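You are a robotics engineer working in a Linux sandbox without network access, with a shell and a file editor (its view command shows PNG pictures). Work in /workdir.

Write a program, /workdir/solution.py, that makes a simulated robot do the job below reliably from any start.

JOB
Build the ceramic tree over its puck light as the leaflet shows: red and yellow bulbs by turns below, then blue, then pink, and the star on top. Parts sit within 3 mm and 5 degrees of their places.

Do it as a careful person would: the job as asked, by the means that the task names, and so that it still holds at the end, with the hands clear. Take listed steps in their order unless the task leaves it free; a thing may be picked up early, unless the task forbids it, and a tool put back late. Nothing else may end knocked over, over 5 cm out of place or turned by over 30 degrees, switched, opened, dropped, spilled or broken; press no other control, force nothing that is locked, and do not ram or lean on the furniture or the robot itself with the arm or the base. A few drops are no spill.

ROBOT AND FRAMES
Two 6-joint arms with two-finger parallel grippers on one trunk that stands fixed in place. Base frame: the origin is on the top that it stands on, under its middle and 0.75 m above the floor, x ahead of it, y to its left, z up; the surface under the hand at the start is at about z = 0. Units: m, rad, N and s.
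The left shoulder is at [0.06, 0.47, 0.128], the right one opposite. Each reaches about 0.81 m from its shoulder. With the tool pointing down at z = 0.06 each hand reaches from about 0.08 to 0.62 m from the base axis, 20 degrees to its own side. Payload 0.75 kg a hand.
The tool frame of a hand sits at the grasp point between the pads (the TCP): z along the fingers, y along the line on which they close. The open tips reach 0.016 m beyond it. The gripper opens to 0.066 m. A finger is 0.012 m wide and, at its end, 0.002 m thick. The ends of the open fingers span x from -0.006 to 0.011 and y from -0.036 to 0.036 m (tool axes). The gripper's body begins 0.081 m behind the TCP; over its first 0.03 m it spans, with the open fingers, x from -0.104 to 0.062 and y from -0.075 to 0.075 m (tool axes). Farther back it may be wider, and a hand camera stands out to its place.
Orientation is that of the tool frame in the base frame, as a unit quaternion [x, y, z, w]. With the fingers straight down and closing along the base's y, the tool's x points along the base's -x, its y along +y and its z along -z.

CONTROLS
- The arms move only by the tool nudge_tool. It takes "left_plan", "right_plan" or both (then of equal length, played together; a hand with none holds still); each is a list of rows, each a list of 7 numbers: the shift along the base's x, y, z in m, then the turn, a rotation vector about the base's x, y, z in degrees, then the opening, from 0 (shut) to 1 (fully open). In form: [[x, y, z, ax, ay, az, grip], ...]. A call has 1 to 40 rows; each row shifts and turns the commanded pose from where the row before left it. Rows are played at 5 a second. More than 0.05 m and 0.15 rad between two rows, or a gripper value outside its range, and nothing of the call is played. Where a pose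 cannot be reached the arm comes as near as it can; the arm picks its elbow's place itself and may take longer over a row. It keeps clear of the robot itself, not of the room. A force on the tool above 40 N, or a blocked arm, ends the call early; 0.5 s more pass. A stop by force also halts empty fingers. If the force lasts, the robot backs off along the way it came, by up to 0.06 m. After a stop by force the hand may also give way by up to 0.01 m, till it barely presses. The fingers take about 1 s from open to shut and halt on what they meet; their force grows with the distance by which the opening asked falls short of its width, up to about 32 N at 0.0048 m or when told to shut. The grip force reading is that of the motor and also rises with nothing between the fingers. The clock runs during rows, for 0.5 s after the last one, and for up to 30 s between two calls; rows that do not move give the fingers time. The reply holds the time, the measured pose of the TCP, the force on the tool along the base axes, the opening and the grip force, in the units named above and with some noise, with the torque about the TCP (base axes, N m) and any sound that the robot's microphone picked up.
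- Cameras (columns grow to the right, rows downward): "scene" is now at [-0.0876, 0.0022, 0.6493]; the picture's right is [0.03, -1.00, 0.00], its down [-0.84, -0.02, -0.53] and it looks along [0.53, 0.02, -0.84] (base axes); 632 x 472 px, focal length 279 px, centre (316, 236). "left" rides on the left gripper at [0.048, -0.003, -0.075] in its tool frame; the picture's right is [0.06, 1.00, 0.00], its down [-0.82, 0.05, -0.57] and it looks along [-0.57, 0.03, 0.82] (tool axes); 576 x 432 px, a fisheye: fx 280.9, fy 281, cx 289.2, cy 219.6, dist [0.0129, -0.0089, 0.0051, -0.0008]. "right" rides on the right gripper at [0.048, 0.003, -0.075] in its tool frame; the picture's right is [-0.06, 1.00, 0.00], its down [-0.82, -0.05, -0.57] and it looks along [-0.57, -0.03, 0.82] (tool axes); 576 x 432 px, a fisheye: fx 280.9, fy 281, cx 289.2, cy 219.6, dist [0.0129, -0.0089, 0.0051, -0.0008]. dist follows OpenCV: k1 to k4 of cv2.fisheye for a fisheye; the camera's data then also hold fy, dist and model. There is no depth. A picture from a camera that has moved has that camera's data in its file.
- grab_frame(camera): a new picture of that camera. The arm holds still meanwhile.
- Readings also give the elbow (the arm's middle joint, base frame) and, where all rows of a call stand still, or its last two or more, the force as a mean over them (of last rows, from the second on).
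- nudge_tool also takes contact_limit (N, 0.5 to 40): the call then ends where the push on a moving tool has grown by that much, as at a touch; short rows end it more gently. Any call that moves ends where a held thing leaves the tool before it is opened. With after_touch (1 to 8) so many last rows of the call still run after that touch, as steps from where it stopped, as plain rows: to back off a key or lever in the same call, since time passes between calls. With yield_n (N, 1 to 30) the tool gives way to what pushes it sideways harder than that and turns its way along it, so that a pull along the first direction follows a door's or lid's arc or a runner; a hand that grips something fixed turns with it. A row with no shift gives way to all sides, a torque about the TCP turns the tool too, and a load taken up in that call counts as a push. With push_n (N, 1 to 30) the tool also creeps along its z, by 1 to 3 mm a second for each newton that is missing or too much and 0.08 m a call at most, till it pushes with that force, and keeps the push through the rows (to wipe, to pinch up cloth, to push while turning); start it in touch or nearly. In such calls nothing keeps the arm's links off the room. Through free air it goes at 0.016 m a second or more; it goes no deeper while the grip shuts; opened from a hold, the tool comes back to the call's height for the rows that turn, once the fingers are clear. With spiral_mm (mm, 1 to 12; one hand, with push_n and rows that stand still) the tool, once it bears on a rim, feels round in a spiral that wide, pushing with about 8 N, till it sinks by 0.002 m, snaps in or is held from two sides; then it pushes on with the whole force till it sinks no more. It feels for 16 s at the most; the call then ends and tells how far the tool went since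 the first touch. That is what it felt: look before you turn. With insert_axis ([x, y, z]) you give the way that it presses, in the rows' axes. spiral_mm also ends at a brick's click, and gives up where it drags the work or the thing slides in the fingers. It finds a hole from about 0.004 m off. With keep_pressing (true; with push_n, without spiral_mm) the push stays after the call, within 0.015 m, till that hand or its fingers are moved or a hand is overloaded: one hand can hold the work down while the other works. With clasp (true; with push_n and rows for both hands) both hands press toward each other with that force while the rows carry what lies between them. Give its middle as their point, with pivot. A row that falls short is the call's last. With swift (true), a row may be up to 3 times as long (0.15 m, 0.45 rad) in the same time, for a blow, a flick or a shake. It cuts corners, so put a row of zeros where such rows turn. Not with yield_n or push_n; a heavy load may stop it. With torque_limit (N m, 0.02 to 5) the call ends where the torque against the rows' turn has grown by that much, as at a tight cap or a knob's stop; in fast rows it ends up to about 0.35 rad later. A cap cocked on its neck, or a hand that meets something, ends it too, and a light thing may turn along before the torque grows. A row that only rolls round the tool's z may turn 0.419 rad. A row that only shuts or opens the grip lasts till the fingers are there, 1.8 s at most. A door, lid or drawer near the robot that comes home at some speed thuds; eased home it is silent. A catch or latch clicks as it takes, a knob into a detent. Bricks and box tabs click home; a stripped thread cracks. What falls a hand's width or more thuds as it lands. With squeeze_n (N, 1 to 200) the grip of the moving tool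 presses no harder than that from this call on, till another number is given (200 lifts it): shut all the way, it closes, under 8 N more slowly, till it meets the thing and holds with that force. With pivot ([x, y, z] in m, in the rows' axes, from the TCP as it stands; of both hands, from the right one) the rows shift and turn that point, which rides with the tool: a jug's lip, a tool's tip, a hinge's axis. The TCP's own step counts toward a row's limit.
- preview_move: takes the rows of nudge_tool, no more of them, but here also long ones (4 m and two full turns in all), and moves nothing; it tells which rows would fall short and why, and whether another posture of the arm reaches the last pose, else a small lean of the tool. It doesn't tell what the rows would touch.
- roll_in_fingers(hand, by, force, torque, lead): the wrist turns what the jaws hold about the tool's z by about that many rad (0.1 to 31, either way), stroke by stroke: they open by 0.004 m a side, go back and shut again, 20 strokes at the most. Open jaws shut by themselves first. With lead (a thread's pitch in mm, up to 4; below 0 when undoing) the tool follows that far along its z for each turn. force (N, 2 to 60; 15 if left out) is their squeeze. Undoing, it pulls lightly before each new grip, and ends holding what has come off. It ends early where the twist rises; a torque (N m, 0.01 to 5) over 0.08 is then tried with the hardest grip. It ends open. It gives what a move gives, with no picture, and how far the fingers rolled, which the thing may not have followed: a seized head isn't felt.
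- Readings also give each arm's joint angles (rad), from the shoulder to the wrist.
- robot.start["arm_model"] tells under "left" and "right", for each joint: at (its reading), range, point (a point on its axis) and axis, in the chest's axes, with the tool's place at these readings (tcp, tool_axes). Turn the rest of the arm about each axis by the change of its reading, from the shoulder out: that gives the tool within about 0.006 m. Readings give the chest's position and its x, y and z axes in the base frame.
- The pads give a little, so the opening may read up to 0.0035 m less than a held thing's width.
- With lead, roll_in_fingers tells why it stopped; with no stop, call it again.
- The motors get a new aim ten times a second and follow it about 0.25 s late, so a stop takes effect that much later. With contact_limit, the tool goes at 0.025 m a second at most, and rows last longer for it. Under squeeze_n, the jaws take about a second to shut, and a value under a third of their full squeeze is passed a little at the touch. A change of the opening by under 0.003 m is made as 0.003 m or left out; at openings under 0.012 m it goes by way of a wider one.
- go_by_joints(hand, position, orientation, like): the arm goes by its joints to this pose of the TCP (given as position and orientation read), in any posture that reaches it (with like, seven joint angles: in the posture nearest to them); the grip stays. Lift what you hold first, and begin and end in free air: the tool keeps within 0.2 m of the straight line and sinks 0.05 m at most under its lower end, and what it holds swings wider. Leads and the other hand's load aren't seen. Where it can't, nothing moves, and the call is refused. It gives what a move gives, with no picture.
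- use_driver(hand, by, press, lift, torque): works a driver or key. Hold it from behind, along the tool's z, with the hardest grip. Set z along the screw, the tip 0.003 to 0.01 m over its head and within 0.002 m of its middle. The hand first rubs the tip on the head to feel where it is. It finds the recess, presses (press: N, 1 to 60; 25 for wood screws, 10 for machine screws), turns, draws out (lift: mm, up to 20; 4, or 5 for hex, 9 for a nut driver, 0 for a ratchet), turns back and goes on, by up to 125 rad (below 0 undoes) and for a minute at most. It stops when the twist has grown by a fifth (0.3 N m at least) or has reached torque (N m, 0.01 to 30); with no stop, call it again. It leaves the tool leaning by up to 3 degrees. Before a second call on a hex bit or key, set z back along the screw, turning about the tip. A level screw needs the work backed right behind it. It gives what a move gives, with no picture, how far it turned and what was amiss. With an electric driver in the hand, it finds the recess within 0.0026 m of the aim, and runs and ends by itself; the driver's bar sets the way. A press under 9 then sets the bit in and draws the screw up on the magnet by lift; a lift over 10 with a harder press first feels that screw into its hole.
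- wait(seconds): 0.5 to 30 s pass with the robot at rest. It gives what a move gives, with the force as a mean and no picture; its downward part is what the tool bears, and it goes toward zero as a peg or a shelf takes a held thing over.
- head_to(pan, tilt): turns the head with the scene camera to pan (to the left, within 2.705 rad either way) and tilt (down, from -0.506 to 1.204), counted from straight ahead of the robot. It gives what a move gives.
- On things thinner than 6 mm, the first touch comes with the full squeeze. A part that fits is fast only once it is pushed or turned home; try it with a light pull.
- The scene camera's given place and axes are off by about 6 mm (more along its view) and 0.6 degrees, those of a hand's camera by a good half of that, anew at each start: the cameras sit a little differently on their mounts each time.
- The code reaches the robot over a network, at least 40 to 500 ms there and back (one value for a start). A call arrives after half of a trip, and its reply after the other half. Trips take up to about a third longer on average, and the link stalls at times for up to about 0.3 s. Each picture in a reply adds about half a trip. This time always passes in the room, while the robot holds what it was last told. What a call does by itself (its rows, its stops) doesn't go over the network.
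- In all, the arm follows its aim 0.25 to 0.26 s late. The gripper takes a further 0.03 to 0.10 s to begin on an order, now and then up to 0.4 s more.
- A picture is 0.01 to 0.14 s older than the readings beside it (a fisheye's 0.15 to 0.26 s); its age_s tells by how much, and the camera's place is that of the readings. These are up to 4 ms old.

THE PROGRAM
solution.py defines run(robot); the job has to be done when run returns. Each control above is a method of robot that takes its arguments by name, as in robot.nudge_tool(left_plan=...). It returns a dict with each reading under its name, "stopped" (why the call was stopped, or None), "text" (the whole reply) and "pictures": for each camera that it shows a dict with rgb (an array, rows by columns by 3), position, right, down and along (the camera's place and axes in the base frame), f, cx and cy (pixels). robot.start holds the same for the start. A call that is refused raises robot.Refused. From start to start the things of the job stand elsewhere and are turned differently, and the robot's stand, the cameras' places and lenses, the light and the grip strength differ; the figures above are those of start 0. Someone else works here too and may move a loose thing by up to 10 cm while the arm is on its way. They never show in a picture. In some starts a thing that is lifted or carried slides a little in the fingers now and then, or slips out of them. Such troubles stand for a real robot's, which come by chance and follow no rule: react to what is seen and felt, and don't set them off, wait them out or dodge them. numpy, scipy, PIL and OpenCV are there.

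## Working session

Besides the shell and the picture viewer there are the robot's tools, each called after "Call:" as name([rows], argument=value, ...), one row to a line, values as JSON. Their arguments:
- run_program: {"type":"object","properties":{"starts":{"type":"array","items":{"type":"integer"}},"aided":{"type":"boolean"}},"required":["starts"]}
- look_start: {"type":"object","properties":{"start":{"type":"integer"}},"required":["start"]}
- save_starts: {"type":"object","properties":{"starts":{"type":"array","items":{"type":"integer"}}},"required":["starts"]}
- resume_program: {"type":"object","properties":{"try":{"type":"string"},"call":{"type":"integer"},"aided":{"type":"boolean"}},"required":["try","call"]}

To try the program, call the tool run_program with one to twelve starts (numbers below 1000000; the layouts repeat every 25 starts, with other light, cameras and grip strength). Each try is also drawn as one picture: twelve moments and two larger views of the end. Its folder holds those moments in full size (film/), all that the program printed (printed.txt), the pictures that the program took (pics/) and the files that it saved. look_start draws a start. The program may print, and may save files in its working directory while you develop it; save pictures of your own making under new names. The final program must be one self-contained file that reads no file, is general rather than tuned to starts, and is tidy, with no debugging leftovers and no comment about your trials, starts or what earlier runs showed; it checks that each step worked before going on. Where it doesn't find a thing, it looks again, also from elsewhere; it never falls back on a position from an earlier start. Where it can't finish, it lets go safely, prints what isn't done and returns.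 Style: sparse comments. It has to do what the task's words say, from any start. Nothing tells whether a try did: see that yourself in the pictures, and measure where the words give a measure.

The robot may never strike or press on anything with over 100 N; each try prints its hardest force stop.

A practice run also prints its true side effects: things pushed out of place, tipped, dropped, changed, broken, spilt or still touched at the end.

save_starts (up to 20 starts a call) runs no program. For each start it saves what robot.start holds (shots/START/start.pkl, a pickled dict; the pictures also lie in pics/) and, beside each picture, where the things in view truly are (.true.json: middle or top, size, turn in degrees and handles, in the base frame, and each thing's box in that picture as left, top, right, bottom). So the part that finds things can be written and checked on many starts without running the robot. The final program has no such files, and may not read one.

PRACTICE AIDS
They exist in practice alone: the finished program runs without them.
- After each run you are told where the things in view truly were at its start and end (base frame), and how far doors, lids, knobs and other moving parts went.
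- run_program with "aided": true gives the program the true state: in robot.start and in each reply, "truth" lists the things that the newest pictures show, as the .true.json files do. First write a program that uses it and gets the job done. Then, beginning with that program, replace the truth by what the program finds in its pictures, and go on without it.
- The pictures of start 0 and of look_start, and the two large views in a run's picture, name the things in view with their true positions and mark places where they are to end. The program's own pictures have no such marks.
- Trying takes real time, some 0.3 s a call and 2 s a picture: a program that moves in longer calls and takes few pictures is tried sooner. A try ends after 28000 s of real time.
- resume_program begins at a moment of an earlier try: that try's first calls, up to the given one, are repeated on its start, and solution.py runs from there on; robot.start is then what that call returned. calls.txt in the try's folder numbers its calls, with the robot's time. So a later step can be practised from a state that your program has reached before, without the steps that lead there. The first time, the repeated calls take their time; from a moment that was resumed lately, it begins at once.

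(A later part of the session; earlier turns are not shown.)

```bash
cd /workdir && cat src/h_job.py
```

```text
# ---------------------------------------------------------------- picking and placing

RISE = 0.035


class Builder(Bench):
    """Takes things up and puts them in place."""

    def places(self, thing, goal, held):
        """The tool's poses that put a held thing at its goal."""
        return [goal @ upright((0, 0, 0), a) @ inv(held) for a in np.arange(0, 2 * np.pi - 0.01, thing.symmetry)]

    def best_place(self, arm, thing, goal, held, room):
        points = hand_points(thing.span(inv(held)) + 0.010)
        rated = [(self.rate(arm, T, points, room, RISE), T) for T in self.places(thing, goal, held)]
        return next((t for t in sorted(rated, key=lambda t: t[0]) if t[0] < np.inf and arm.reaches(t[1])), (np.inf, None))

    def plan(self, thing, goal, grasps=None):
        """The cheapest way to take a thing so that it can be put at a goal: cost, arm and grasp."""
        room, best = self.room(thing), (np.inf, None, None)
        slack = 0.003 * UP * thing.lying
        arms = [arm for arm in self.arms_for(thing.place) if norm(thing.place - arm.chain.shoulder) < 0.8]
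        for cost, poses in grasps or thing.grasps():
            for arm in arms:
                if cost >= best[0]:
                    return best
                points, placing = hand_points(thing.span(poses[0]) + PLAY), {}
                for picking, k in sorted((self.rate(arm, shifted(thing.T @ T, slack), points, room, RISE), k) for k, T in enumerate(poses)):
                    if cost + picking >= best[0]:
                        break
                    alike = k % round(thing.symmetry / (2 * np.pi) * len(thing.spins))
                    if alike not in placing:
                        placing[alike] = self.best_place(arm, thing, goal, inv(poses[k]), room)[0]
                    if cost + picking + placing[alike] < best[0] and arm.reaches(thing.T @ poses[k]):
                        best = cost + picking + placing[alike], arm, poses[k]
        return best

    def settle(self, arm, T, tolerance, point=PAD, tries=4):
        """Corrects the tool's pose until a point of it is within a level and a vertical distance of where it should be."""
        for _ in range(tries):
            miss = apply(T, point) - apply(arm.T, point)
            if norm(miss[:2]) < tolerance[0] * MM and abs(miss[2]) < tolerance[1] * MM:
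                return
            try:
                arm.move(T, stride=0.008)
            except OutOfReach:
                if norm(miss) > 0.005:
                    raise

    def approach(self, thing, goal, grasps):
        """Brings a hand over a thing, until a look from there confirms the plan. Gives arm and grasp."""
        for _ in range(4):
            _, arm, grasp = self.plan(thing, goal, grasps)
            if arm is None:
                break
            planned, opening = thing.T, thing.span(grasp) + PLAY
            self.travel(arm, shifted(planned @ grasp, RISE * UP), opening)
            view = arm.look()
            if not self.sight(view, thing):
                raise Trouble('the %s is not where it was' % thing.name)
            self.watch(view)
            self.note_bulbs(view, thing)
            T = thing.T @ grasp
            roomy = self.room(thing).clearance(apply(shifted(T, 0.003 * UP * thing.lying), hand_points(opening))) > -0.002
            if norm(difference(thing.T, planned) * [1, 1, 1, 0.02, 0.02, 0.02]) < 0.004 and roomy and arm.reaches(T):
                return arm, grasp
        raise OutOfReach('no grasp of the %s lets it be put in place' % thing.name)

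    def close_on(self, arm, thing, grasp):
        T = thing.T @ grasp
        self.settle(arm, shifted(T, 0.026 * UP), (2, 5))
        arm.move(shifted(T, 0.004 * UP), stride=0.008)
        self.settle(arm, T, (1, 2), tries=3)
        arm.grip(0, squeeze_n=thing.squeeze)

    def pick(self, thing, goal, grasps=None):
        """Takes a thing up and tells with which arm."""
        arm, grasp = self.approach(thing, goal, grasps)
        self.close_on(arm, thing, grasp)
        if abs(arm.width - thing.span(grasp)) > 0.004:
            thing.sure = False
            self.let_go(arm)
            raise Trouble('the %s was not caught' % thing.name)
        held, thing.where = inv(arm.T) @ thing.T, 'hand'
        if thing.lying:
            # The fingers have turned it parallel to themselves.
            k = np.abs(held[1, :3]).argmax()
            turn = rot(np.cross(held[:3, k], [0, np.sign(held[1, k]), 0]))
            held = frame(PAD, turn) @ shifted(held, -PAD)
        arm.hold(thing, shifted(held, [0, -apply(held, apply(grasp, PAD)[2] * UP)[1], 0]))
        arm.move(shifted(thing.T @ grasp, 0.012 * UP), stride=0.005, free=False, rest=0)
        arm.move(shifted(thing.T @ grasp, RISE * UP), stride=0.012)
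        return arm

    def let_go(self, arm):
        heavy = arm.thing is not None and arm.thing.sag
        arm.hold(None)
        if heavy:
            arm.move(arm.T, free=False, rest=0)
        arm.grip(arm.width + 0.012, rest=1)
        arm.move(shifted(arm.T, 0.012 * UP), shifted(arm.T, RISE * UP), stride=0.008)

    def measure_held(self, view):
        """Measures how the thing sits in the fingers."""
        arm, thing = view.arm, view.arm.thing
        T, axes = view.tool @ arm.held, view.tool[:3, :3]
        lever = T[:3, 3] - apply(view.tool, PAD)
        if isinstance(thing, Tier):
            guess, which, uv = match_holes(view, thing.sockets, T, 0.015, 12 * DEG, 0.006)
            freedom = np.vstack([freedoms((1.5, 0.5, 1.5), (0.7, 3, 0), axes, lever), freedoms((0, 0, 0), (0, 0, 3))])
            T = fit_points(view, thing.sockets[which], uv, T, freedom)[0] if len(which) else None
        elif thing is self.puck:
            T = measure_puck(view, T, 0.006, freedoms((2, 0.6, 1), (0, 0, 0), axes), axes[:, 2])
        else:
            T = measure_shaded(view, thing, T)
        if T is not None:
            arm.held = inv(view.tool) @ T
        return T is not None

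    def vantage(self, arm, T, ring):
        """The nearest pose to T from which the camera sees a ring of points past the fingers and their load."""
        view, room = View(self.robot.start['pictures'][arm.side]), self.room()
        solids = [apply(arm.held, part) for part in arm.thing.parts] + finger_points(arm.width)
        away, points = -unit(T[:3, 0] * [1, 1, 0]), np.vstack([hand_points(arm.width), arm.load])
        for aside, rise in sorted(np.mgrid[0:49:3, 0:31:10].reshape(2, -1).T * MM, key=sum):
            pose = shifted(T, aside * away + rise * UP)
            view.T = pose @ arm.mount
            if sample(stencil(view, pose, solids, view.rgb.shape[:2]), view.project(ring)).any():
                continue
            if room.clearance(apply(pose, points)) > 0.004 and arm.joints_for(pose, 0.04) is not None:
                return pose
        return T

    def hover(self, arm, goal, margin):
        """Holds the thing over its goal, with a socket in view by a margin. Gives its pose relative to the goal."""
        thing, room = arm.thing, self.room()
        for lean in thing.leans:
            cost, T = self.best_place(arm, thing, goal, nudged(arm.held, np.array([0, 0, 0, 0, lean * DEG, 0])), room)
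            if cost < np.inf:
                break
        else:
            raise Trouble('the %s cannot be put in place as it is held' % thing.name)
        above = shifted(T, (thing.entry + 0.018) * UP)
        self.travel(arm, self.vantage(arm, above, goal[:3, 3] + lathe([(margin, 8)], 12)) if thing.socket else above)
        return inv(goal) @ T @ arm.held

    def find_seat(self, view, tier, k):
        """The place for a peg in a socket that is seen empty, or None."""
        self.note_turn(view, tier)
        _, which, uv = match_holes(view, tier.holes[k:k + 1], tier.T, 0.003, 0, 0.003)
        plane = tier.T @ frame(tier.holes[k])
        return shifted(tier.seat(k), plane[:3, :3] @ on_plane(view, uv[0], plane)) if len(which) else None

    def aim(self, arm, goal):
        """The tool's pose that puts the held thing in its place, as seen from just above."""
        socket = arm.thing.socket
        for margin in (7, 8, 10, 12, 14):
            goal = socket[0].seat(socket[1]) if socket else goal
            held, spin = arm.held, self.hover(arm, goal, margin)
            view = arm.look()
            self.measure_held(view)
            seen = self.find_seat(view, *socket) if socket else goal
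            slide = norm(difference(arm.held, held) * [1, 1, 1, 0.05, 0.05, 0.05])
            if seen is not None and max(slide, norm(difference(seen, goal)[:3])) < 0.0035:
                return seen @ spin @ inv(arm.held)
        raise Trouble('the place of the %s is not seen' % arm.thing.name)

    def sink(self, arm, T):
        """Lowers the hand against the joints' friction, but not against an obstacle. Tells whether it got down."""
        lower, bearing = T, arm.force[2]
        for _ in range(3):
            arm.move(lower, stride=0.003, free=False)
            high = arm.place[2] - T[2, 3]
            if high < 0.0035 or arm.force[2] - min(bearing, 0) > 7:
                break
            lower = shifted(lower, -min(high, 0.005) * UP)
        return high < 0.35 * arm.thing.entry

    def insert(self, arm, T):
        """Feeds a peg into its socket in steps too short to tip the tier. Tells whether it is far enough in to drop home."""
        tip, extra = arm.held[:3, 3], 0.0
        for height in (0.008, 0.0045, 0.0015):
            for _ in range(4):
                arm.move(shifted(T, (height - extra) * UP), stride=0.003, free=False)
                *aside, high = apply(arm.T, tip) - apply(T, tip)
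                if high < 0.0033:
                    return True
                if high < height + 0.0018 and (norm(aside) < 0.0015 or high < 0.006):
                    break
                if arm.force[2] > 3.5:
                    return False
                extra += np.clip(high - height, 0, 0.003) * (arm.force[2] < 1.5)
            else:
                return False
        return False

    def lower(self, arm, goal, error):
        """Lowers the held thing into its place, aimed off by a possible error. Tells whether it went in."""
        T = self.aim(arm, goal)
        T = shifted(T, tool_pose((0, 0, 0), yaw_of(T @ np.diag([-1, 1, -1, 1])))[:3, :2] @ error)
        above = shifted(T, (arm.thing.entry + 0.003) * UP)
        arm.move(shifted(above, max(arm.place[2] - above[2, 3] - 0.008, 0.007) * UP), shifted(above, 0.002 * UP), stride=0.008)
        self.settle(arm, above, (0.8, 3.5), arm.held[:3, 3])
        if self.insert(arm, T) if arm.thing.socket else self.sink(arm, T):
            return True
        arm.move(shifted(above, 0.005 * UP), stride=0.008, free=False)
        return False

    def install(self, thing, goal, socket=None):
        """Carries a thing to its place and lets go. Gives a picture of it there."""
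        arm = self.pick(thing, goal)
        thing.socket = socket
        if isinstance(thing, Tier):
            self.measure_held(arm.look())
        for error in np.array([[0, 0], [0, 0], [0, 0], [1.8, 0], [-1.8, 0], [0, 1.8], [0, -1.8], [3.4, 0], [-3.4, 0]]) * MM:
            if self.lower(arm, goal, error):
                thing.put(socket[0].seat(socket[1]) if socket else goal, bool(socket), 'tree')
                self.let_go(arm)
                return arm.look()
        raise Trouble('the %s does not go into its place' % thing.name)

    def twist(self, tier, angle):
        """Turns a tier on its seat."""
        goal = tier.T @ upright((0, 0, 0), angle)
        _, arm, grasp = self.plan(tier, goal)
        if arm is None:
            raise OutOfReach('the %s cannot be turned' % tier.name)
        self.travel(arm, shifted(tier.T @ grasp, RISE * UP), tier.width + PLAY)
        self.close_on(arm, tier, grasp)
        arm.move(goal @ grasp, free=False)
        self.turn(tier, angle)
        self.let_go(arm)

    def free_places(self, arm, radius):
        """Places on the table with room round them, the best first."""
        room, ring = self.room(), np.vstack([circle(radius, 0.004, 12), [0.004 * UP]])
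        places = np.mgrid[0.05:0.5:0.025, -0.5:0.5:0.025, 0:1].reshape(3, -1).T
        places = places[(np.abs(norm(places - arm.chain.shoulder) - 0.38) < 0.13) & (norm(places) > 0.19)]
        gaps = np.array([room.clearance(p + ring, 20) for p in places])
        order = np.argsort(0.1 * norm(places - arm.place) - np.minimum(gaps, 0.05))
        return places[order][gaps[order] > 0.01]

    def set_down(self, arm, goal):
        thing = arm.thing
        cost, T = self.best_place(arm, thing, shifted(goal, 0.003 * UP), arm.held, self.room())
        if cost < np.inf:
            self.travel(arm, shifted(T, RISE * UP))
            arm.move(shifted(T, -0.003 * UP), stride=0.005, free=False)
            thing.put(goal)
            self.let_go(arm)
        return cost < np.inf

    def recover(self):
        """Leaves both hands empty and clear after a mishap."""
        for arm in (self.left, self.right):
            thing = arm.thing
            if thing is not None:
                arm.grip(0)
                if arm.width < thing.width - 0.004:
                    T = arm.T @ arm.held
                    below = [tier.place[2] + tier.shoulder for tier in self.tiers if tier.where == 'tree'] + [BASE_SEAT]
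                    on_tree = isinstance(thing, Tier) and norm((T[:3, 3] - self.base.place)[:2]) < 0.03
                    thing.put(upright([T[0, 3], T[1, 3], max(below) * on_tree], yaw_of(T)))
                    arm.hold(None)
                    arm.grip(PLAY)
            if self.room().clearance(apply(arm.T, np.vstack([hand_points(arm.width), arm.load]))) < 0.01:
                arm.move(self.lifted(arm, arm.T, arm.place[2] + RISE), stride=0.01, free=False)
            if arm.thing is not None:
                for place in self.free_places(arm, norm(thing.points[:, :2]).max())[:40]:
                    # The star is let go aslant, so that it comes to lie on its face.
                    slant = frame(R=rot([0, 25 * DEG * (thing is self.star), 0]))
                    poses = [upright(place, a) @ slant for a in np.arange(0, thing.symmetry, 2 * SPIN)]
                    if isinstance(thing, Ornament):
                        poses += [thing.laid(place, arm.azimuth(place) + a) for a in (np.pi, 0)]
                    if any(self.set_down(arm, T) for T in poses):
                        break
```

```bash
cd /workdir && cat src/i_tree.py; cat dev/hooks.py dev/full.py
```

```text
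# ---------------------------------------------------------------- the job

CROWN = 0.135


class Job(Builder):
    """The steps of the job. Each tells whether it is done, and may be tried again."""

    # ---- getting ready

    def overview(self):
        """Finds the rough places of the parts whose places are not known."""
        views = self.wide_views()
        while any(thing.T is None for thing in self.parts):
            view = next(views, None)
            if view is None:
                raise GiveUp('not found: ' + ', '.join(thing.name for thing in self.parts if thing.T is None))
            first = view.dist is None and not self.things
            self.spot(view)
            if first:
                self.cards = spot_cards(view, classes(view))
                self.landmarks = [(thing, thing.place) for thing in (self.base, self.rack) if thing.T is not None]

    def calibrate_cameras(self):
        for arm in (self.left, self.right):
            picture = self.robot.start['pictures'][arm.side]
            for _ in range(3):
                found = locate_camera(picture, arm.nominal_mount, arm.width)
                if found:
                    self.calibration.add_prior(arm.index[6:], *found)
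                    break
                self.travel(arm, tool_pose(arm.place * [0.8, 0.8, 1], 0.0))
                picture = self.robot.grab_frame(camera=arm.side)['pictures'][arm.side]
        return True

    def study(self, arm, thing, height, distance, wanted, sides):
        """Looks at a part from several sides. Tells whether it was seen."""
        seen = 0
        for turn, pitch in sides:
            if self.sight(self.look_at(arm, apply(thing.T, height * UP), distance, turn, pitch), thing):
                seen += 1
            else:
                self.find(thing)
            if seen == wanted:
                break
        return seen > 0

    def calibrate(self, arm):
        tier = min(self.tiers, key=lambda t: norm(t.place - arm.chain.shoulder) - 2 * t.radius)
        sides = (0, 0), (70, 10), (-70, 10), (0, 30), (40, 0), (-40, 20), (110, 0), (-110, 0)
        return self.study(arm, tier, 0.035, 0.09 + 0.6 * tier.radius, 4, sides)

    def measure_base(self, arm):
        return self.study(arm, self.base, COLLAR_TOP[0, 2], 0.07, 2, ((0, 10), (60, 20), (-60, 20), (0, 30), (100, 0)))

    def survey_rack(self):
        arm = self.arms_for(self.rack.place)[0]
        views = [self.look_at(arm, apply(self.rack.T, [0, along, RACK_TOP]), 0.12, turn)
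                 for turn, along in ((0, 0), (80, -0.04), (-80, 0.04))]
        self.rack.put(measure_rack(views, self.rack.T))
        if sum(self.note_holes(view, self.rack, least=3) for view in views) < 2:
            self.rack.put(None)
            return False
        for view in views:
            view.refresh()
            if not self.star.sure:
                self.note_star(view)
        for bulb in self.loose(self.star.colour):
            if not self.star.sure and self.rack.covers(bulb.place, 0.02):
                self.note_star(self.look_at(arm, bulb.middle, 0.08, -30, 20))
        for view in views:
            self.note_bulbs(view)
        return True

    def survey_bulbs(self):
        colours = [colour for tier in self.tiers for colour in tier.colours]
        for colour in HUES:
            self.find_bulbs(colour, colours.count(colour))
        return True

    # ---- things that lie on their sides

    def handy(self, thing, T):
        """Whether the right hand can take a thing up at a slant if it lies so."""
        grasp = thing.grasps()[0][1][0]
        tool = shifted(T, 0.003 * UP) @ grasp
        return self.rate(self.right, tool, hand_points(thing.span(grasp) + PLAY), self.room(thing), RISE) < 1.5

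    def lay_elsewhere(self, thing):
        arm = self.right
        places = [p for p in self.free_places(arm, 0.03) if norm(p - self.base.place) > CROWN + 0.02]
        for place in places[:90:3]:
            for turn in (0, 30, -30, 60, -60, 90, -90):
                T = thing.laid(place, arm.azimuth(place) + np.pi + turn * DEG)
                raised = shifted(T, 0.003 * UP)
                if self.handy(thing, T) and self.plan(thing, raised, thing.flat_grasps())[1]:
                    self.set_down(self.pick(thing, raised, thing.flat_grasps()), T)
                    return
        raise Trouble('the %s cannot be taken where it lies' % thing.name)

    def clear_site(self):
        """Moves away lying bulbs that the large tier would overhang."""
        while True:
            self.inspect_bulbs()
            near = [bulb for bulb in self.bulbs if bulb.where == 'table' and norm(bulb.middle - self.base.place) < CROWN]
            if not any(bulb.lying for bulb in near):
                return True
            self.lay_elsewhere(next(bulb for bulb in near if bulb.lying))

    # ---- the puck and the tiers

    def fit_puck(self):
        goal = upright(self.base.place + BASE_SEAT * UP)
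        if not self.puck.sure:
            self.find(self.puck)
        if not self.base.sure:
            self.measure_base(self.right)
            return False
        if not self.sight(self.install(self.puck, goal), self.puck):
            self.find(self.puck)
        done = norm(self.puck.place - goal[:3, 3]) < 0.003
        self.base.where = self.puck.where = 'tree' if done else 'table'
        return done

    def tier_goal(self, tier):
        """One red, one blue and one pink socket lie on a line, and the star faces along it."""
        k = self.tiers.index(tier)
        if k == 0:
            return upright(self.base.place + BASE_SEAT * UP, self.right.azimuth(self.base.place) + 60 * DEG)
        below = self.tiers[k - 1]
        return upright(apply(below.T, below.shoulder * UP), yaw_of(self.tiers[0].T))

    def askew(self, tier):
        return wrap(yaw_of(tier.T) - yaw_of(self.tier_goal(tier)), tier.symmetry)

    def fit_tier(self, tier):
        if tier.where != 'tree':
            self.find(tier)
            self.sight(self.install(tier, self.tier_goal(tier)), tier)
        seen = 0
        for turn in (0, 70, -70, 35, -35):
            seen += self.sight(self.look_at(self.right, tier.middle, 0.08 + 0.6 * tier.radius, turn, 10), tier)
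            if seen == 3:
                break
        miss = norm(tier.place - self.tier_goal(tier)[:3, 3])
        if tier.sure and miss < 0.003 and max(tilt_of(tier.T), abs(self.askew(tier))) < 3 * DEG:
            return True
        tier.where = 'table'
        return False

    # ---- the bulbs and the star

    def empty(self, tier):
        taken = [thing.socket[1] for thing in self.fitted(tier)]
        return [k for k in range(len(tier.colours)) if tier.where == 'tree' and k not in taken]

    def seated(self, view, thing):
        """True if a bulb or the star is seen in its socket, False if the socket is seen empty, else None."""
        tier, k = thing.socket
        if len(match_holes(view, tier.holes[k:k + 1], tier.T, 0.003, 0, 0.002)[1]):
            return False
        quality, T = measure_coloured(view, thing, thing.T, 0.003, freedoms((2, 2, 0), (0, 0, 5 * (thing is self.star))))
        return True if quality > thing.least_quality - 0.05 and norm(T[:3, 3] - thing.place) < 0.003 else None

    def confirm(self, thing, view=None):
        """Checks that a bulb or the star sits in its socket, from other sides while there is doubt."""
        tier = thing.socket[0]
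        looks = (self.look_at(self.right, thing.middle, 0.07, turn, 10) for turn in (0, 60, -60, 110, -110))
        for view in itertools.chain([view] if view else [], looks):
            self.note_turn(view, tier)
            verdict = self.seated(view, thing)
            if verdict is not None:
                break
        if not verdict:
            thing.put(upright((thing.place + 0.04 * unit(thing.place - tier.place)) * [1, 1, 0]))
        return bool(verdict)

    def fit_ornament(self, thing, tier, socket):
        goal = tier.seat(socket)
        if thing.lying and not self.handy(thing, thing.T) and self.plan(thing, goal)[0] > 6:
            self.lay_elsewhere(thing)
            return False
        return self.confirm(thing, self.install(thing, goal, (tier, socket)))

    def fit_bulb(self, tier):
        """Awkward bulbs go first, into the sockets that suit them; the others fill the far sockets first."""
        colours = [tier.colours[k] for k in self.empty(tier)]
        if not colours:
            return True
        colour = max(sorted(colours), key=colours.count)
        goals = {k: tier.seat(k) for k in self.empty(tier) if tier.colours[k] == colour}
        self.find_bulbs(colour, len(goals))
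        bulbs = sorted(self.loose(colour), key=lambda b: (not b.lying, norm(b.place - self.base.place)))
        if not bulbs:
            raise GiveUp('a %s bulb was not found' % colour)
        for bulb in bulbs:
            if bulb.lying or min(norm(bulb.place - self.right.chain.shoulder * [1, 1, 0]), norm(bulb.place) + 0.03) < 0.19:
                cost, socket = min((self.plan(bulb, goal)[0], k) for k, goal in goals.items())
                if bulb.lying or cost < np.inf:
                    return self.fit_ornament(bulb, tier, socket)
        socket = max(goals, key=lambda k: norm(goals[k][:3, 3] - self.right.chain.shoulder))
        return self.fit_ornament(min(bulbs, key=lambda bulb: max(self.plan(bulb, goals[socket])[0], 3)), tier, socket)

    def fit_bulbs(self):
        """Fills all sockets of the tree as far as it is built, and looks it over."""
        for tier in self.tiers:
            while self.empty(tier):
                self.attempt(partial(self.fit_bulb, tier))
        built = [tier for tier in self.tiers if tier.where == 'tree']
        for turn in (40, -40):
            view = self.look_at(self.right, built[-1].middle, 0.13, turn, 20)
            for tier in built:
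                self.note_turn(view, tier)
                if not all([self.seated(view, thing) is not False or self.confirm(thing) for thing in self.fitted(tier)]):
                    return False
        askew = self.askew(built[-1])
        if len(built) > 1 and self.star.where != 'tree' and abs(askew) > 3.5 * DEG:
            self.twist(built[-1], -askew)
            return False
        return True

    def fit_star(self):
        if self.star.where != 'tree':
            if not self.star.sure:
                self.find(self.star)
            if not self.fit_ornament(self.star, self.tiers[-1], 3):
                return False
        return self.fit_bulbs()

    # ---- the whole

    def steps(self):
        looks = [self.calibrate_cameras]
        for arm in (self.left, self.right):
            looks += [partial(self.calibrate, arm), partial(self.measure_base, arm)]
        steps = [(None, step) for step in looks + [self.survey_rack, self.survey_bulbs, self.clear_site]]
        steps.append((self.puck.name, self.fit_puck))
        for tier in self.tiers:
            steps += [(tier.name, partial(self.fit_tier, tier)), ('bulbs of the ' + tier.name, self.fit_bulbs)]
        return steps + [(self.star.name, self.fit_star)]

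    def attempt(self, step):
        for tried in range(8):
            try:
                if tried:
                    self.recover()
                self.overview()
                if step():
                    return
            except (Trouble, self.robot.Refused) as trouble:
                print('Trouble: %s.' % trouble)
        raise GiveUp('a step failed again and again')


def run(robot):
    job = Job(robot)
    steps = job.steps()
    try:
        while steps:
            job.attempt(steps[0][1])
            steps.pop(0)
        print('The tree is built.')
    except GiveUp as reason:
        print('Gave up: %s. Not done: %s.' % (reason, ', '.join(name for name, _ in steps if name)))
    finally:
        for action in (job.recover, partial(job.park, job.right), partial(job.park, job.left)):
            with suppress(Trouble):
                action()


# ---- development hooks
import pickle, time, traceback, sys
np.set_printoptions(precision=1, suppress=True, linewidth=190)
VIEWS, MOVES, LOG = [], [], open('log.txt', 'w', buffering=1)
def log(*a): print(*a, file=LOG)
def mm(v): return np.round(np.asarray(v) * 1000, 1)
def md(d): return np.round(np.r_[d[:3] * 1000, np.degrees(d[3:])], 1)
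_look, _follow = Arm.look, Arm.follow
def _logged(self):
    got = self.robot.grab_frame(camera=self.side); pic = got['pictures'][self.side]; v = HandView(pic, self); r = self.reply
    VIEWS.append(dict(tag=sys._getframe(1).f_code.co_name + '/' + sys._getframe(2).f_code.co_name, rgb=cv2.imencode('.png', v.rgb)[1], focal=v.focal, centre=v.centre, dist=v.dist, T=v.T, tool=v.tool,
                      width=v.width, side=self.side, q=v.q, held=self.held, thing=self.thing and self.thing.name, time=self.reply['time'], truth=got.get('truth')))
    v.n = len(VIEWS) - 1; log(' view', v.n, VIEWS[-1]['tag'], self.side, self.reply['time']); return v
def _followed(self, path, *a, **k):
    q0 = self.q.copy()
    try: _follow(self, path, *a, **k)
    finally:
        e = difference(self.chain.pose(self.q), self.chain.pose(path[-1])) if path else np.zeros(6)
        f = sys._getframe(2)
        MOVES.append(dict(side=self.side, q0=q0, path=path, aim=self.aim.copy(), q=self.q.copy(), free=k.get('free', True), thing=self.thing and self.thing.name, by=f.f_code.co_name, e=e, T=self.T, time=self.reply['time']))
        log('   move', f.f_code.co_name, self.side[0], mm(self.place), 'err', md(e), 'w %.1f' % (self.width * 1000), 'F', self.force, self.reply['time'], self.reply.get('sound') or '', self.reply['stopped'] or '')
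Arm.look, Arm.follow = _logged, _followed
def wrap_log(cls, name, show):
    f = getattr(cls, name)
    def g(self, *a, **k):
        pre = show(self, a, None, None); r = f(self, *a, **k); log(' ', name, show(self, a, r, pre)); return r
    setattr(cls, name, g)
def _pose(t): return None if t.T is None else md(difference(t.T, np.eye(4)))
wrap_log(Bench, 'note_holes', lambda s, a, r, p: (a[1].name, r, _pose(a[1]), np.degrees(a[0].arm.offsets)))
wrap_log(Bench, 'note_base', lambda s, a, r, p: (r, _pose(s.base)))
wrap_log(Bench, 'sight', lambda s, a, r, p: a[1].T if r is None else (a[1].name, r, _pose(a[1]), 'moved', md(difference(a[1].T, p))))
wrap_log(Builder, 'measure_held', lambda s, a, r, p: a[0].arm.held if r is None else (r, 'grip point', mm(apply(a[0].arm.held, a[0].arm.thing.grip_height * UP)), 'change', md(difference(a[0].arm.held, p))))
_find_seat, _turn = Builder.find_seat, Bench.turn
def find_seat(self, view, tier, k):
    r = _find_seat(self, view, tier, k); VIEWS[-1].update(seen=r, held2=view.arm.held, seat=tier.seat(k)); log('  find_seat', r is not None and mm(r[:3, 3] - tier.seat(k)[:3, 3])); return r
def turn(self, tier, angle):
    log('  TURNED', tier.name, round(np.degrees(angle), 1)); print('turned', tier.name, round(np.degrees(angle), 1), self.right.reply['time']); _turn(self, tier, angle)
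Builder.find_seat, Bench.turn = find_seat, turn
wrap_log(Builder, 'plan', lambda s, a, r, p: r and (a[0].name, round(r[0], 2), r[1] and r[1].side, r[1] and round(180 - np.degrees(tilt_of(r[2])))))
def dump(extra=None):
    pickle.dump((VIEWS, dict(extra or {}, moves=MOVES)), open('views.pkl', 'wb'))

wrap_log(Job, 'seated', lambda s, a, r, p: (a[1].name, a[1].socket[1], r))
_sink = Builder.sink
def sink(self, arm, T):
    r = _sink(self, arm, T); log('  SINK', arm.thing.name, r, md(difference(arm.T, T))); return r
_insert = Builder.insert
def insert(self, arm, T):
    r = _insert(self, arm, T); log('  SINK', arm.thing.name, r, md(difference(arm.T, T)))
    if not r: print('miss', arm.thing.name, arm.reply['time'])
    return r
Builder.sink, Builder.insert = sink, insert
_mc = measure_coloured
def measure_coloured(view, thing, T, *a):
    q, U = _mc(view, thing, T, *a)
    if sys._getframe(1).f_code.co_name in ('seated', 'sight'): log('   fit', thing.name, round(q, 2), md(difference(U, T)))
    return q, U
_attempt = Job.attempt
def attempt(self, step):
    def logged():
        name = getattr(step, 'func', step).__name__; log('STEP', name, [getattr(a, 'name', getattr(a, 'side', a)) for a in getattr(step, 'args', ())], self.right.reply['time'])
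        try: r = step()
        except Trouble as t: log('TROUBLE', t); print(name, max(self.right.reply['time'], self.left.reply['time']), end=' '); raise
        if not r: print('redo', name, self.right.reply['time']); log('REDO')
        return r
    _attempt(self, logged)
Job.attempt = attempt
_init, _run = Job.__init__, run
def init(self, robot):
    global JOB
    _init(self, robot); JOB = self
Job.__init__ = init
def run(robot):
    try: _run(robot)
    except Exception: traceback.print_exc()
    dump(dict(calib=JOB.calibration.x, things=[(t.name, t.where, t.sure, t.T) for t in JOB.things]))
```

```bash
cd /workdir/dev && cp -r ../src ../src_020 && cat ed.py t43.py t44.py st.py dry.py; ls -la /tmp/lying.pkl; cat dry2.py
```

```text
def sub(path, a, b, n=1):
    path='/workdir/src/'+path if '/' not in path else path
    s=open(path).read(); assert s.count(a)==n, (path,a,s.count(a)); open(path,'w').write(s.replace(a,b))
def between(path, a, b, new):
    path='/workdir/src/'+path if '/' not in path else path
    s=open(path).read(); i=s.index(a); j=s.index(b,i+1) if b else len(s); open(path,'w').write(s[:i]+new+s[j:])
from h import *
import glob,os
D=[]
for run in sorted(glob.glob('/workdir/runs/02[0-9]_*')):
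    if not os.path.exists(run+'/views.pkl'): continue
    V,X=load(os.path.basename(run))
    for n,v in enumerate(V):
        if v.thing: continue
        for t in v.truth or []:
            if 'bulb' in t['name'] and 60<t['tilt']<120 and t['centre'][2]<0.03:
                col=t['name'].split()[0]; p=np.array(t['centre'])
                if norm(p-v.eye)>0.26: continue
                P=[b for b in blobs(v.masks[col],25) if norm(v.on_level(b.mean(0),0.006)-p)<0.022]
                if not P: continue
                b=max(P,key=len); c=b.mean(0); place=v.on_level(c,0.018)
                uv=v.project(place+lathe([(13,0),(6.5,0)],10))
                hid=cv2.dilate(stencil(v,v.tool,finger_points(v.width),v.rgb.shape[:2]),np.ones((7,7)))
                if not v.inside(uv,6).all() or sample(hid,uv).any() or v.steepness(place)<0.8: continue
                D.append((os.path.basename(run),n,col,c,t['yaw'],p,v))
    for v in V: v.__dict__.pop('masks',None); v.__dict__.pop('colours',None)
print(len(D))
pickle.dump(D,open('/tmp/lying.pkl','wb'))
from h import *
D=pickle.load(open('/tmp/lying.pkl','rb'))
for run,n,col,c,yaw,p,v in D:
    b=Bulb(col); place=v.on_level(c,0.0061)-0.0061*UP
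    out=[]
    for a in (yaw-90,yaw+90):
        s,T=match_solid(v,v.masks[col],b.parts,b.laid(place,a*DEG),0.012)
        T2,share=fit_solid(v,hue_edges(v,col),b.parts,T,freedoms((4,4,0),(0,0,15)),(4,3,2),12)
        out+= [s,match_solid(v,v.masks[col],b.parts,T2,0)[0],share]
    print(run,n,col,'d %.0f st %.2f'%(norm(place-v.eye)*1000,v.steepness(place)),np.round(out,2), 'dq %.2f'%((out[1]+out[2]-out[4]-out[5])/2))
    v.__dict__.pop('masks',None); v.__dict__.pop('colours',None)
"""rebuild(run) -> Job with the things as they were at the end of a try"""
from h import *
import sol as S, re
src=open('/workdir/dev/dry.py').read(); exec(src[src.index('class Dry'):src.index('S.run(')])
def rebuild(run):
    V,X=load(run); i=int(run.split('start')[1])%25
    job=Job(Dry(i)); job.cards=spot_cards(View(job.robot.start['pictures']['scene']),classes(View(job.robot.start['pictures']['scene'])))
    for name,where,sure,T in X['things']:
        t=next((t for t in job.parts+[job.star] if t.name==name),None)
        if t is None: t=Bulb(name.split()[0]); job.bulbs.append(t)
        t.put(T,sure,where)
    for b in job.bulbs:
        if b.where=='tree': b.socket=min(((t,k) for t in job.tiers for k in range(len(t.colours))),key=lambda s:norm(s[0].seat(s[1])[:3,3]-b.place))
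    if 'calib' in X: job.calibration.x[:24]=X['calib'][:24]
    else:
        side=None
        for l in open(f'/workdir/runs/{run}/log.txt'):
            if l.startswith(' view'): side=l.split()[3]
            if 'note_holes' in l: job.calibration.x[getattr(job,side).index[:6]]=np.radians(eval(l[l.rindex('array(')+6:-3]))
    return job,V,X
"""kinematic stand-in for the robot: catches plain bugs before a real try"""
import sys; sys.path[:0]=['/workdir','/workdir/dev']
import importlib,numpy as np,os
from truth import *
os.chdir('/tmp'); S=importlib.import_module('solution')
class Dry:
    class Refused(Exception): pass
    def __init__(s,i):
        s.start=start(i); s.r=dict(s.start); s.t=0
        s.c={k:S.Chain(s.start['arm_model'][k],np.array(s.start['chest position'],float)) for k in('left','right')}
        s.q={k:np.array(s.start[k+'_joint angles'])[S.Chain.JOINTS] for k in s.c}
    def nudge_tool(s,left_plan=None,right_plan=None,**kw):
        for k,rows in(('left',left_plan),('right',right_plan)):
            for r in rows or []:
                assert np.linalg.norm(r[:3])<=0.05 and np.linalg.norm(np.radians(r[3:6]))<=0.15
                q=s.c[k].joints(S.nudged(s.c[k].pose(s.q[k]),np.r_[r[:3],np.radians(r[3:6])]),s.q[k]); assert q is not None; s.q[k]=q; s.t+=0.2
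                s.r[k+'_gripper_width']=r[6]*0.066 or getattr(s,'w',0)
            s.r[k+'_joint angles']=np.insert(s.q[k],2,0); s.r[k+'_position']=s.c[k].pose(s.q[k])[:3,3]
        s.t+=0.7; s.r['time']=round(s.t,1); s.r['stopped']=None; return dict(s.r)
    def grab_frame(s,camera):
        p=dict(s.start['pictures'][camera])
        if camera!='scene': p['rgb']=p['rgb']*0+128
        return {'pictures':{camera:p}}
    def preview_move(s,**k): return {'text':'every row is in reach'}
S.run(Dry(int(sys.argv[1])))
-rw-r--r-- 1 agent agent 20991439 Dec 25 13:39 /tmp/lying.pkl
"""planning and motion with perception stubbed out: dry2.py START..."""
import sys; sys.path[:0]=['/workdir','/workdir/dev']
import importlib,numpy as np,os,time
from truth import *
D='/tmp/d%d'%os.getpid(); os.mkdir(D); os.chdir(D); S=importlib.import_module('solution')
src=open('/workdir/dev/dry.py').read(); exec(src[src.index('class Dry'):src.index('S.run(')])
J=S.Job
def sight(self,view,thing): thing.sure=True; return True
J.sight=sight; J.note_base=lambda s,v:(setattr(s.base,'sure',True),True)[1]
J.measure_held=lambda s,v:True; J.find_seat=lambda s,v,t,k:t.seat(k); J.note_turn=lambda s,*a:None; S.measure_rack=lambda v,T:T; J.note_bulbs=lambda s,*a:None; J.watch=lambda s,v:None
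J.note_holes=lambda s,v,t,*a,**k:(setattr(t,'sure',True),True)[1]
J.seated=lambda s,*a:True
S.measure_coloured=lambda v,t,T,*a:(1.0,T)
def note_star(s,v):
    s.star.put(s.rack.T@S.frame(S.RACK_HOLES[10]-S.PEG*S.UP),True); return True
J.note_star=note_star
_ov=J.overview
def overview(s):
    if s.things: return
    _ov(s); tr=things(s.robot.i)
    errs=[]
    for t in s.tiers+[s.puck]:
        for x in tr:
            if x['name'].startswith(t.name.split()[0]):
                errs.append(np.array(x['centre'])*[1,1,0]-t.place); t.put(S.upright(np.array(x['centre'])*[1,1,0],np.radians(x['yaw']+90)),True)
    e=np.median(errs,0); s.base.put(S.shifted(s.base.T,e),True); s.rack.put(S.shifted(s.rack.T,0.6*e),True)
    H=S.apply(s.rack.T,S.RACK_HOLES); inr=[np.array(x['centre']) for x in tr if 'bulb' in x['name'] and x['centre'][2]>0.024]
    for _ in range(2):
        H=S.apply(s.rack.T,S.RACK_HOLES); s.rack.put(S.shifted(s.rack.T,np.mean([p-H[S.norm(H-p).argmin()] for p in inr],0)*[1,1,0]),True)
    H=S.apply(s.rack.T,S.RACK_HOLES); note_star(s,None)
    y=min(s.loose('yellow'),key=lambda b:S.norm(b.place-s.star.place)); s.bulbs.remove(y)
    todo=list(s.bulbs)
    for x in tr:
        if 'bulb' not in x['name']: continue
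        c=np.array(x['centre']); b=min([b for b in todo if b.colour in x['name']],key=lambda b:S.norm(b.place-c)); todo.remove(b)
        b.put(b.laid(c*[1,1,0],float(os.environ.get('LIE',np.random.rand()*6.28))) if x['tilt']>45 else S.frame(c-0.0185*S.UP),True)
    for b in todo:
        p=b.place+0.6*e; k=S.norm((H-p)[:,:2]).argmin()
        b.put(S.frame(H[k]-S.PEG*S.UP if s.rack.covers(p,0.005) else p),True)
J.overview=overview
_grip=S.Arm.grip
def grip(self,o,*a,**k):
    _grip(self,o,*a,**k)
    L=sys._getframe(1).f_locals
    if o==0 and 'grasp' in L: self.width=self.robot.w=L['thing'].span(L['grasp'])
S.Arm.grip=grip
for i in map(int,sys.argv[1:]):
    np.random.seed(i); d=Dry(i); d.i=i; t=time.time(); print('== start',i); S.LOG.seek(0); S.LOG.truncate(); S.run(d); import re; print('costly',' '.join('%s:%s/%s'%(a[:3],b,c) for a,b,c in re.findall(r"plan \('([a-z ]+)', (?:np.float64\()?([0-9.inf]+)\)?, \S+ (\S+)\)\n(?= +move)",open('log.txt').read()) if float(b)>1.5)); print('sim %.0f s, cpu %.0f s, views %d'%(d.t,time.time()-t,len(S.VIEWS))); S.VIEWS.clear()
    if os.environ.get('MAP'):
        import cv2
        im=np.full((560,560,3),255,'u1'); P=lambda p:(int(-p[1]*900+80),int(540-p[0]*900))
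        for b in S.JOB.room().blocks:
            c=np.array([[1,1],[1,-1],[-1,-1],[-1,1]])*b[3:5]@S.rot([0,0,b[2]])[:2,:2].T+b[:2]; g=int(max(0,200-b[6]*2000))
            pts=np.array([P(p+b[5]*S.heading(a)[:2]) for p in c for a in np.arange(24)*np.pi/12]); cv2.polylines(im,[cv2.convexHull(pts)],True,(g,g,g))
        for b in S.JOB.bulbs:
            col={'red':(0,0,255),'blue':(255,0,0),'pink':(255,0,255),'yellow':(0,190,220)}[b.colour]; cv2.circle(im,P(b.middle),4,col,-1); cv2.line(im,P(b.middle),P(S.apply(b.T,0.05*S.UP)),col,2)
        cv2.polylines(im,[np.array([P((x,y)) for y,x in zip(*S.JOB.cards)])],False,(0,128,0)); cv2.putText(im,str(i),(5,20),0,0.7,(0,0,0),2)
        MAPS=globals().get('MAPS',[])+[im]; cv2.imwrite('/workdir/v/a.png',np.vstack([np.hstack((MAPS+[im*0])[k:k+2]) for k in range(0,len(MAPS),2)]))
```

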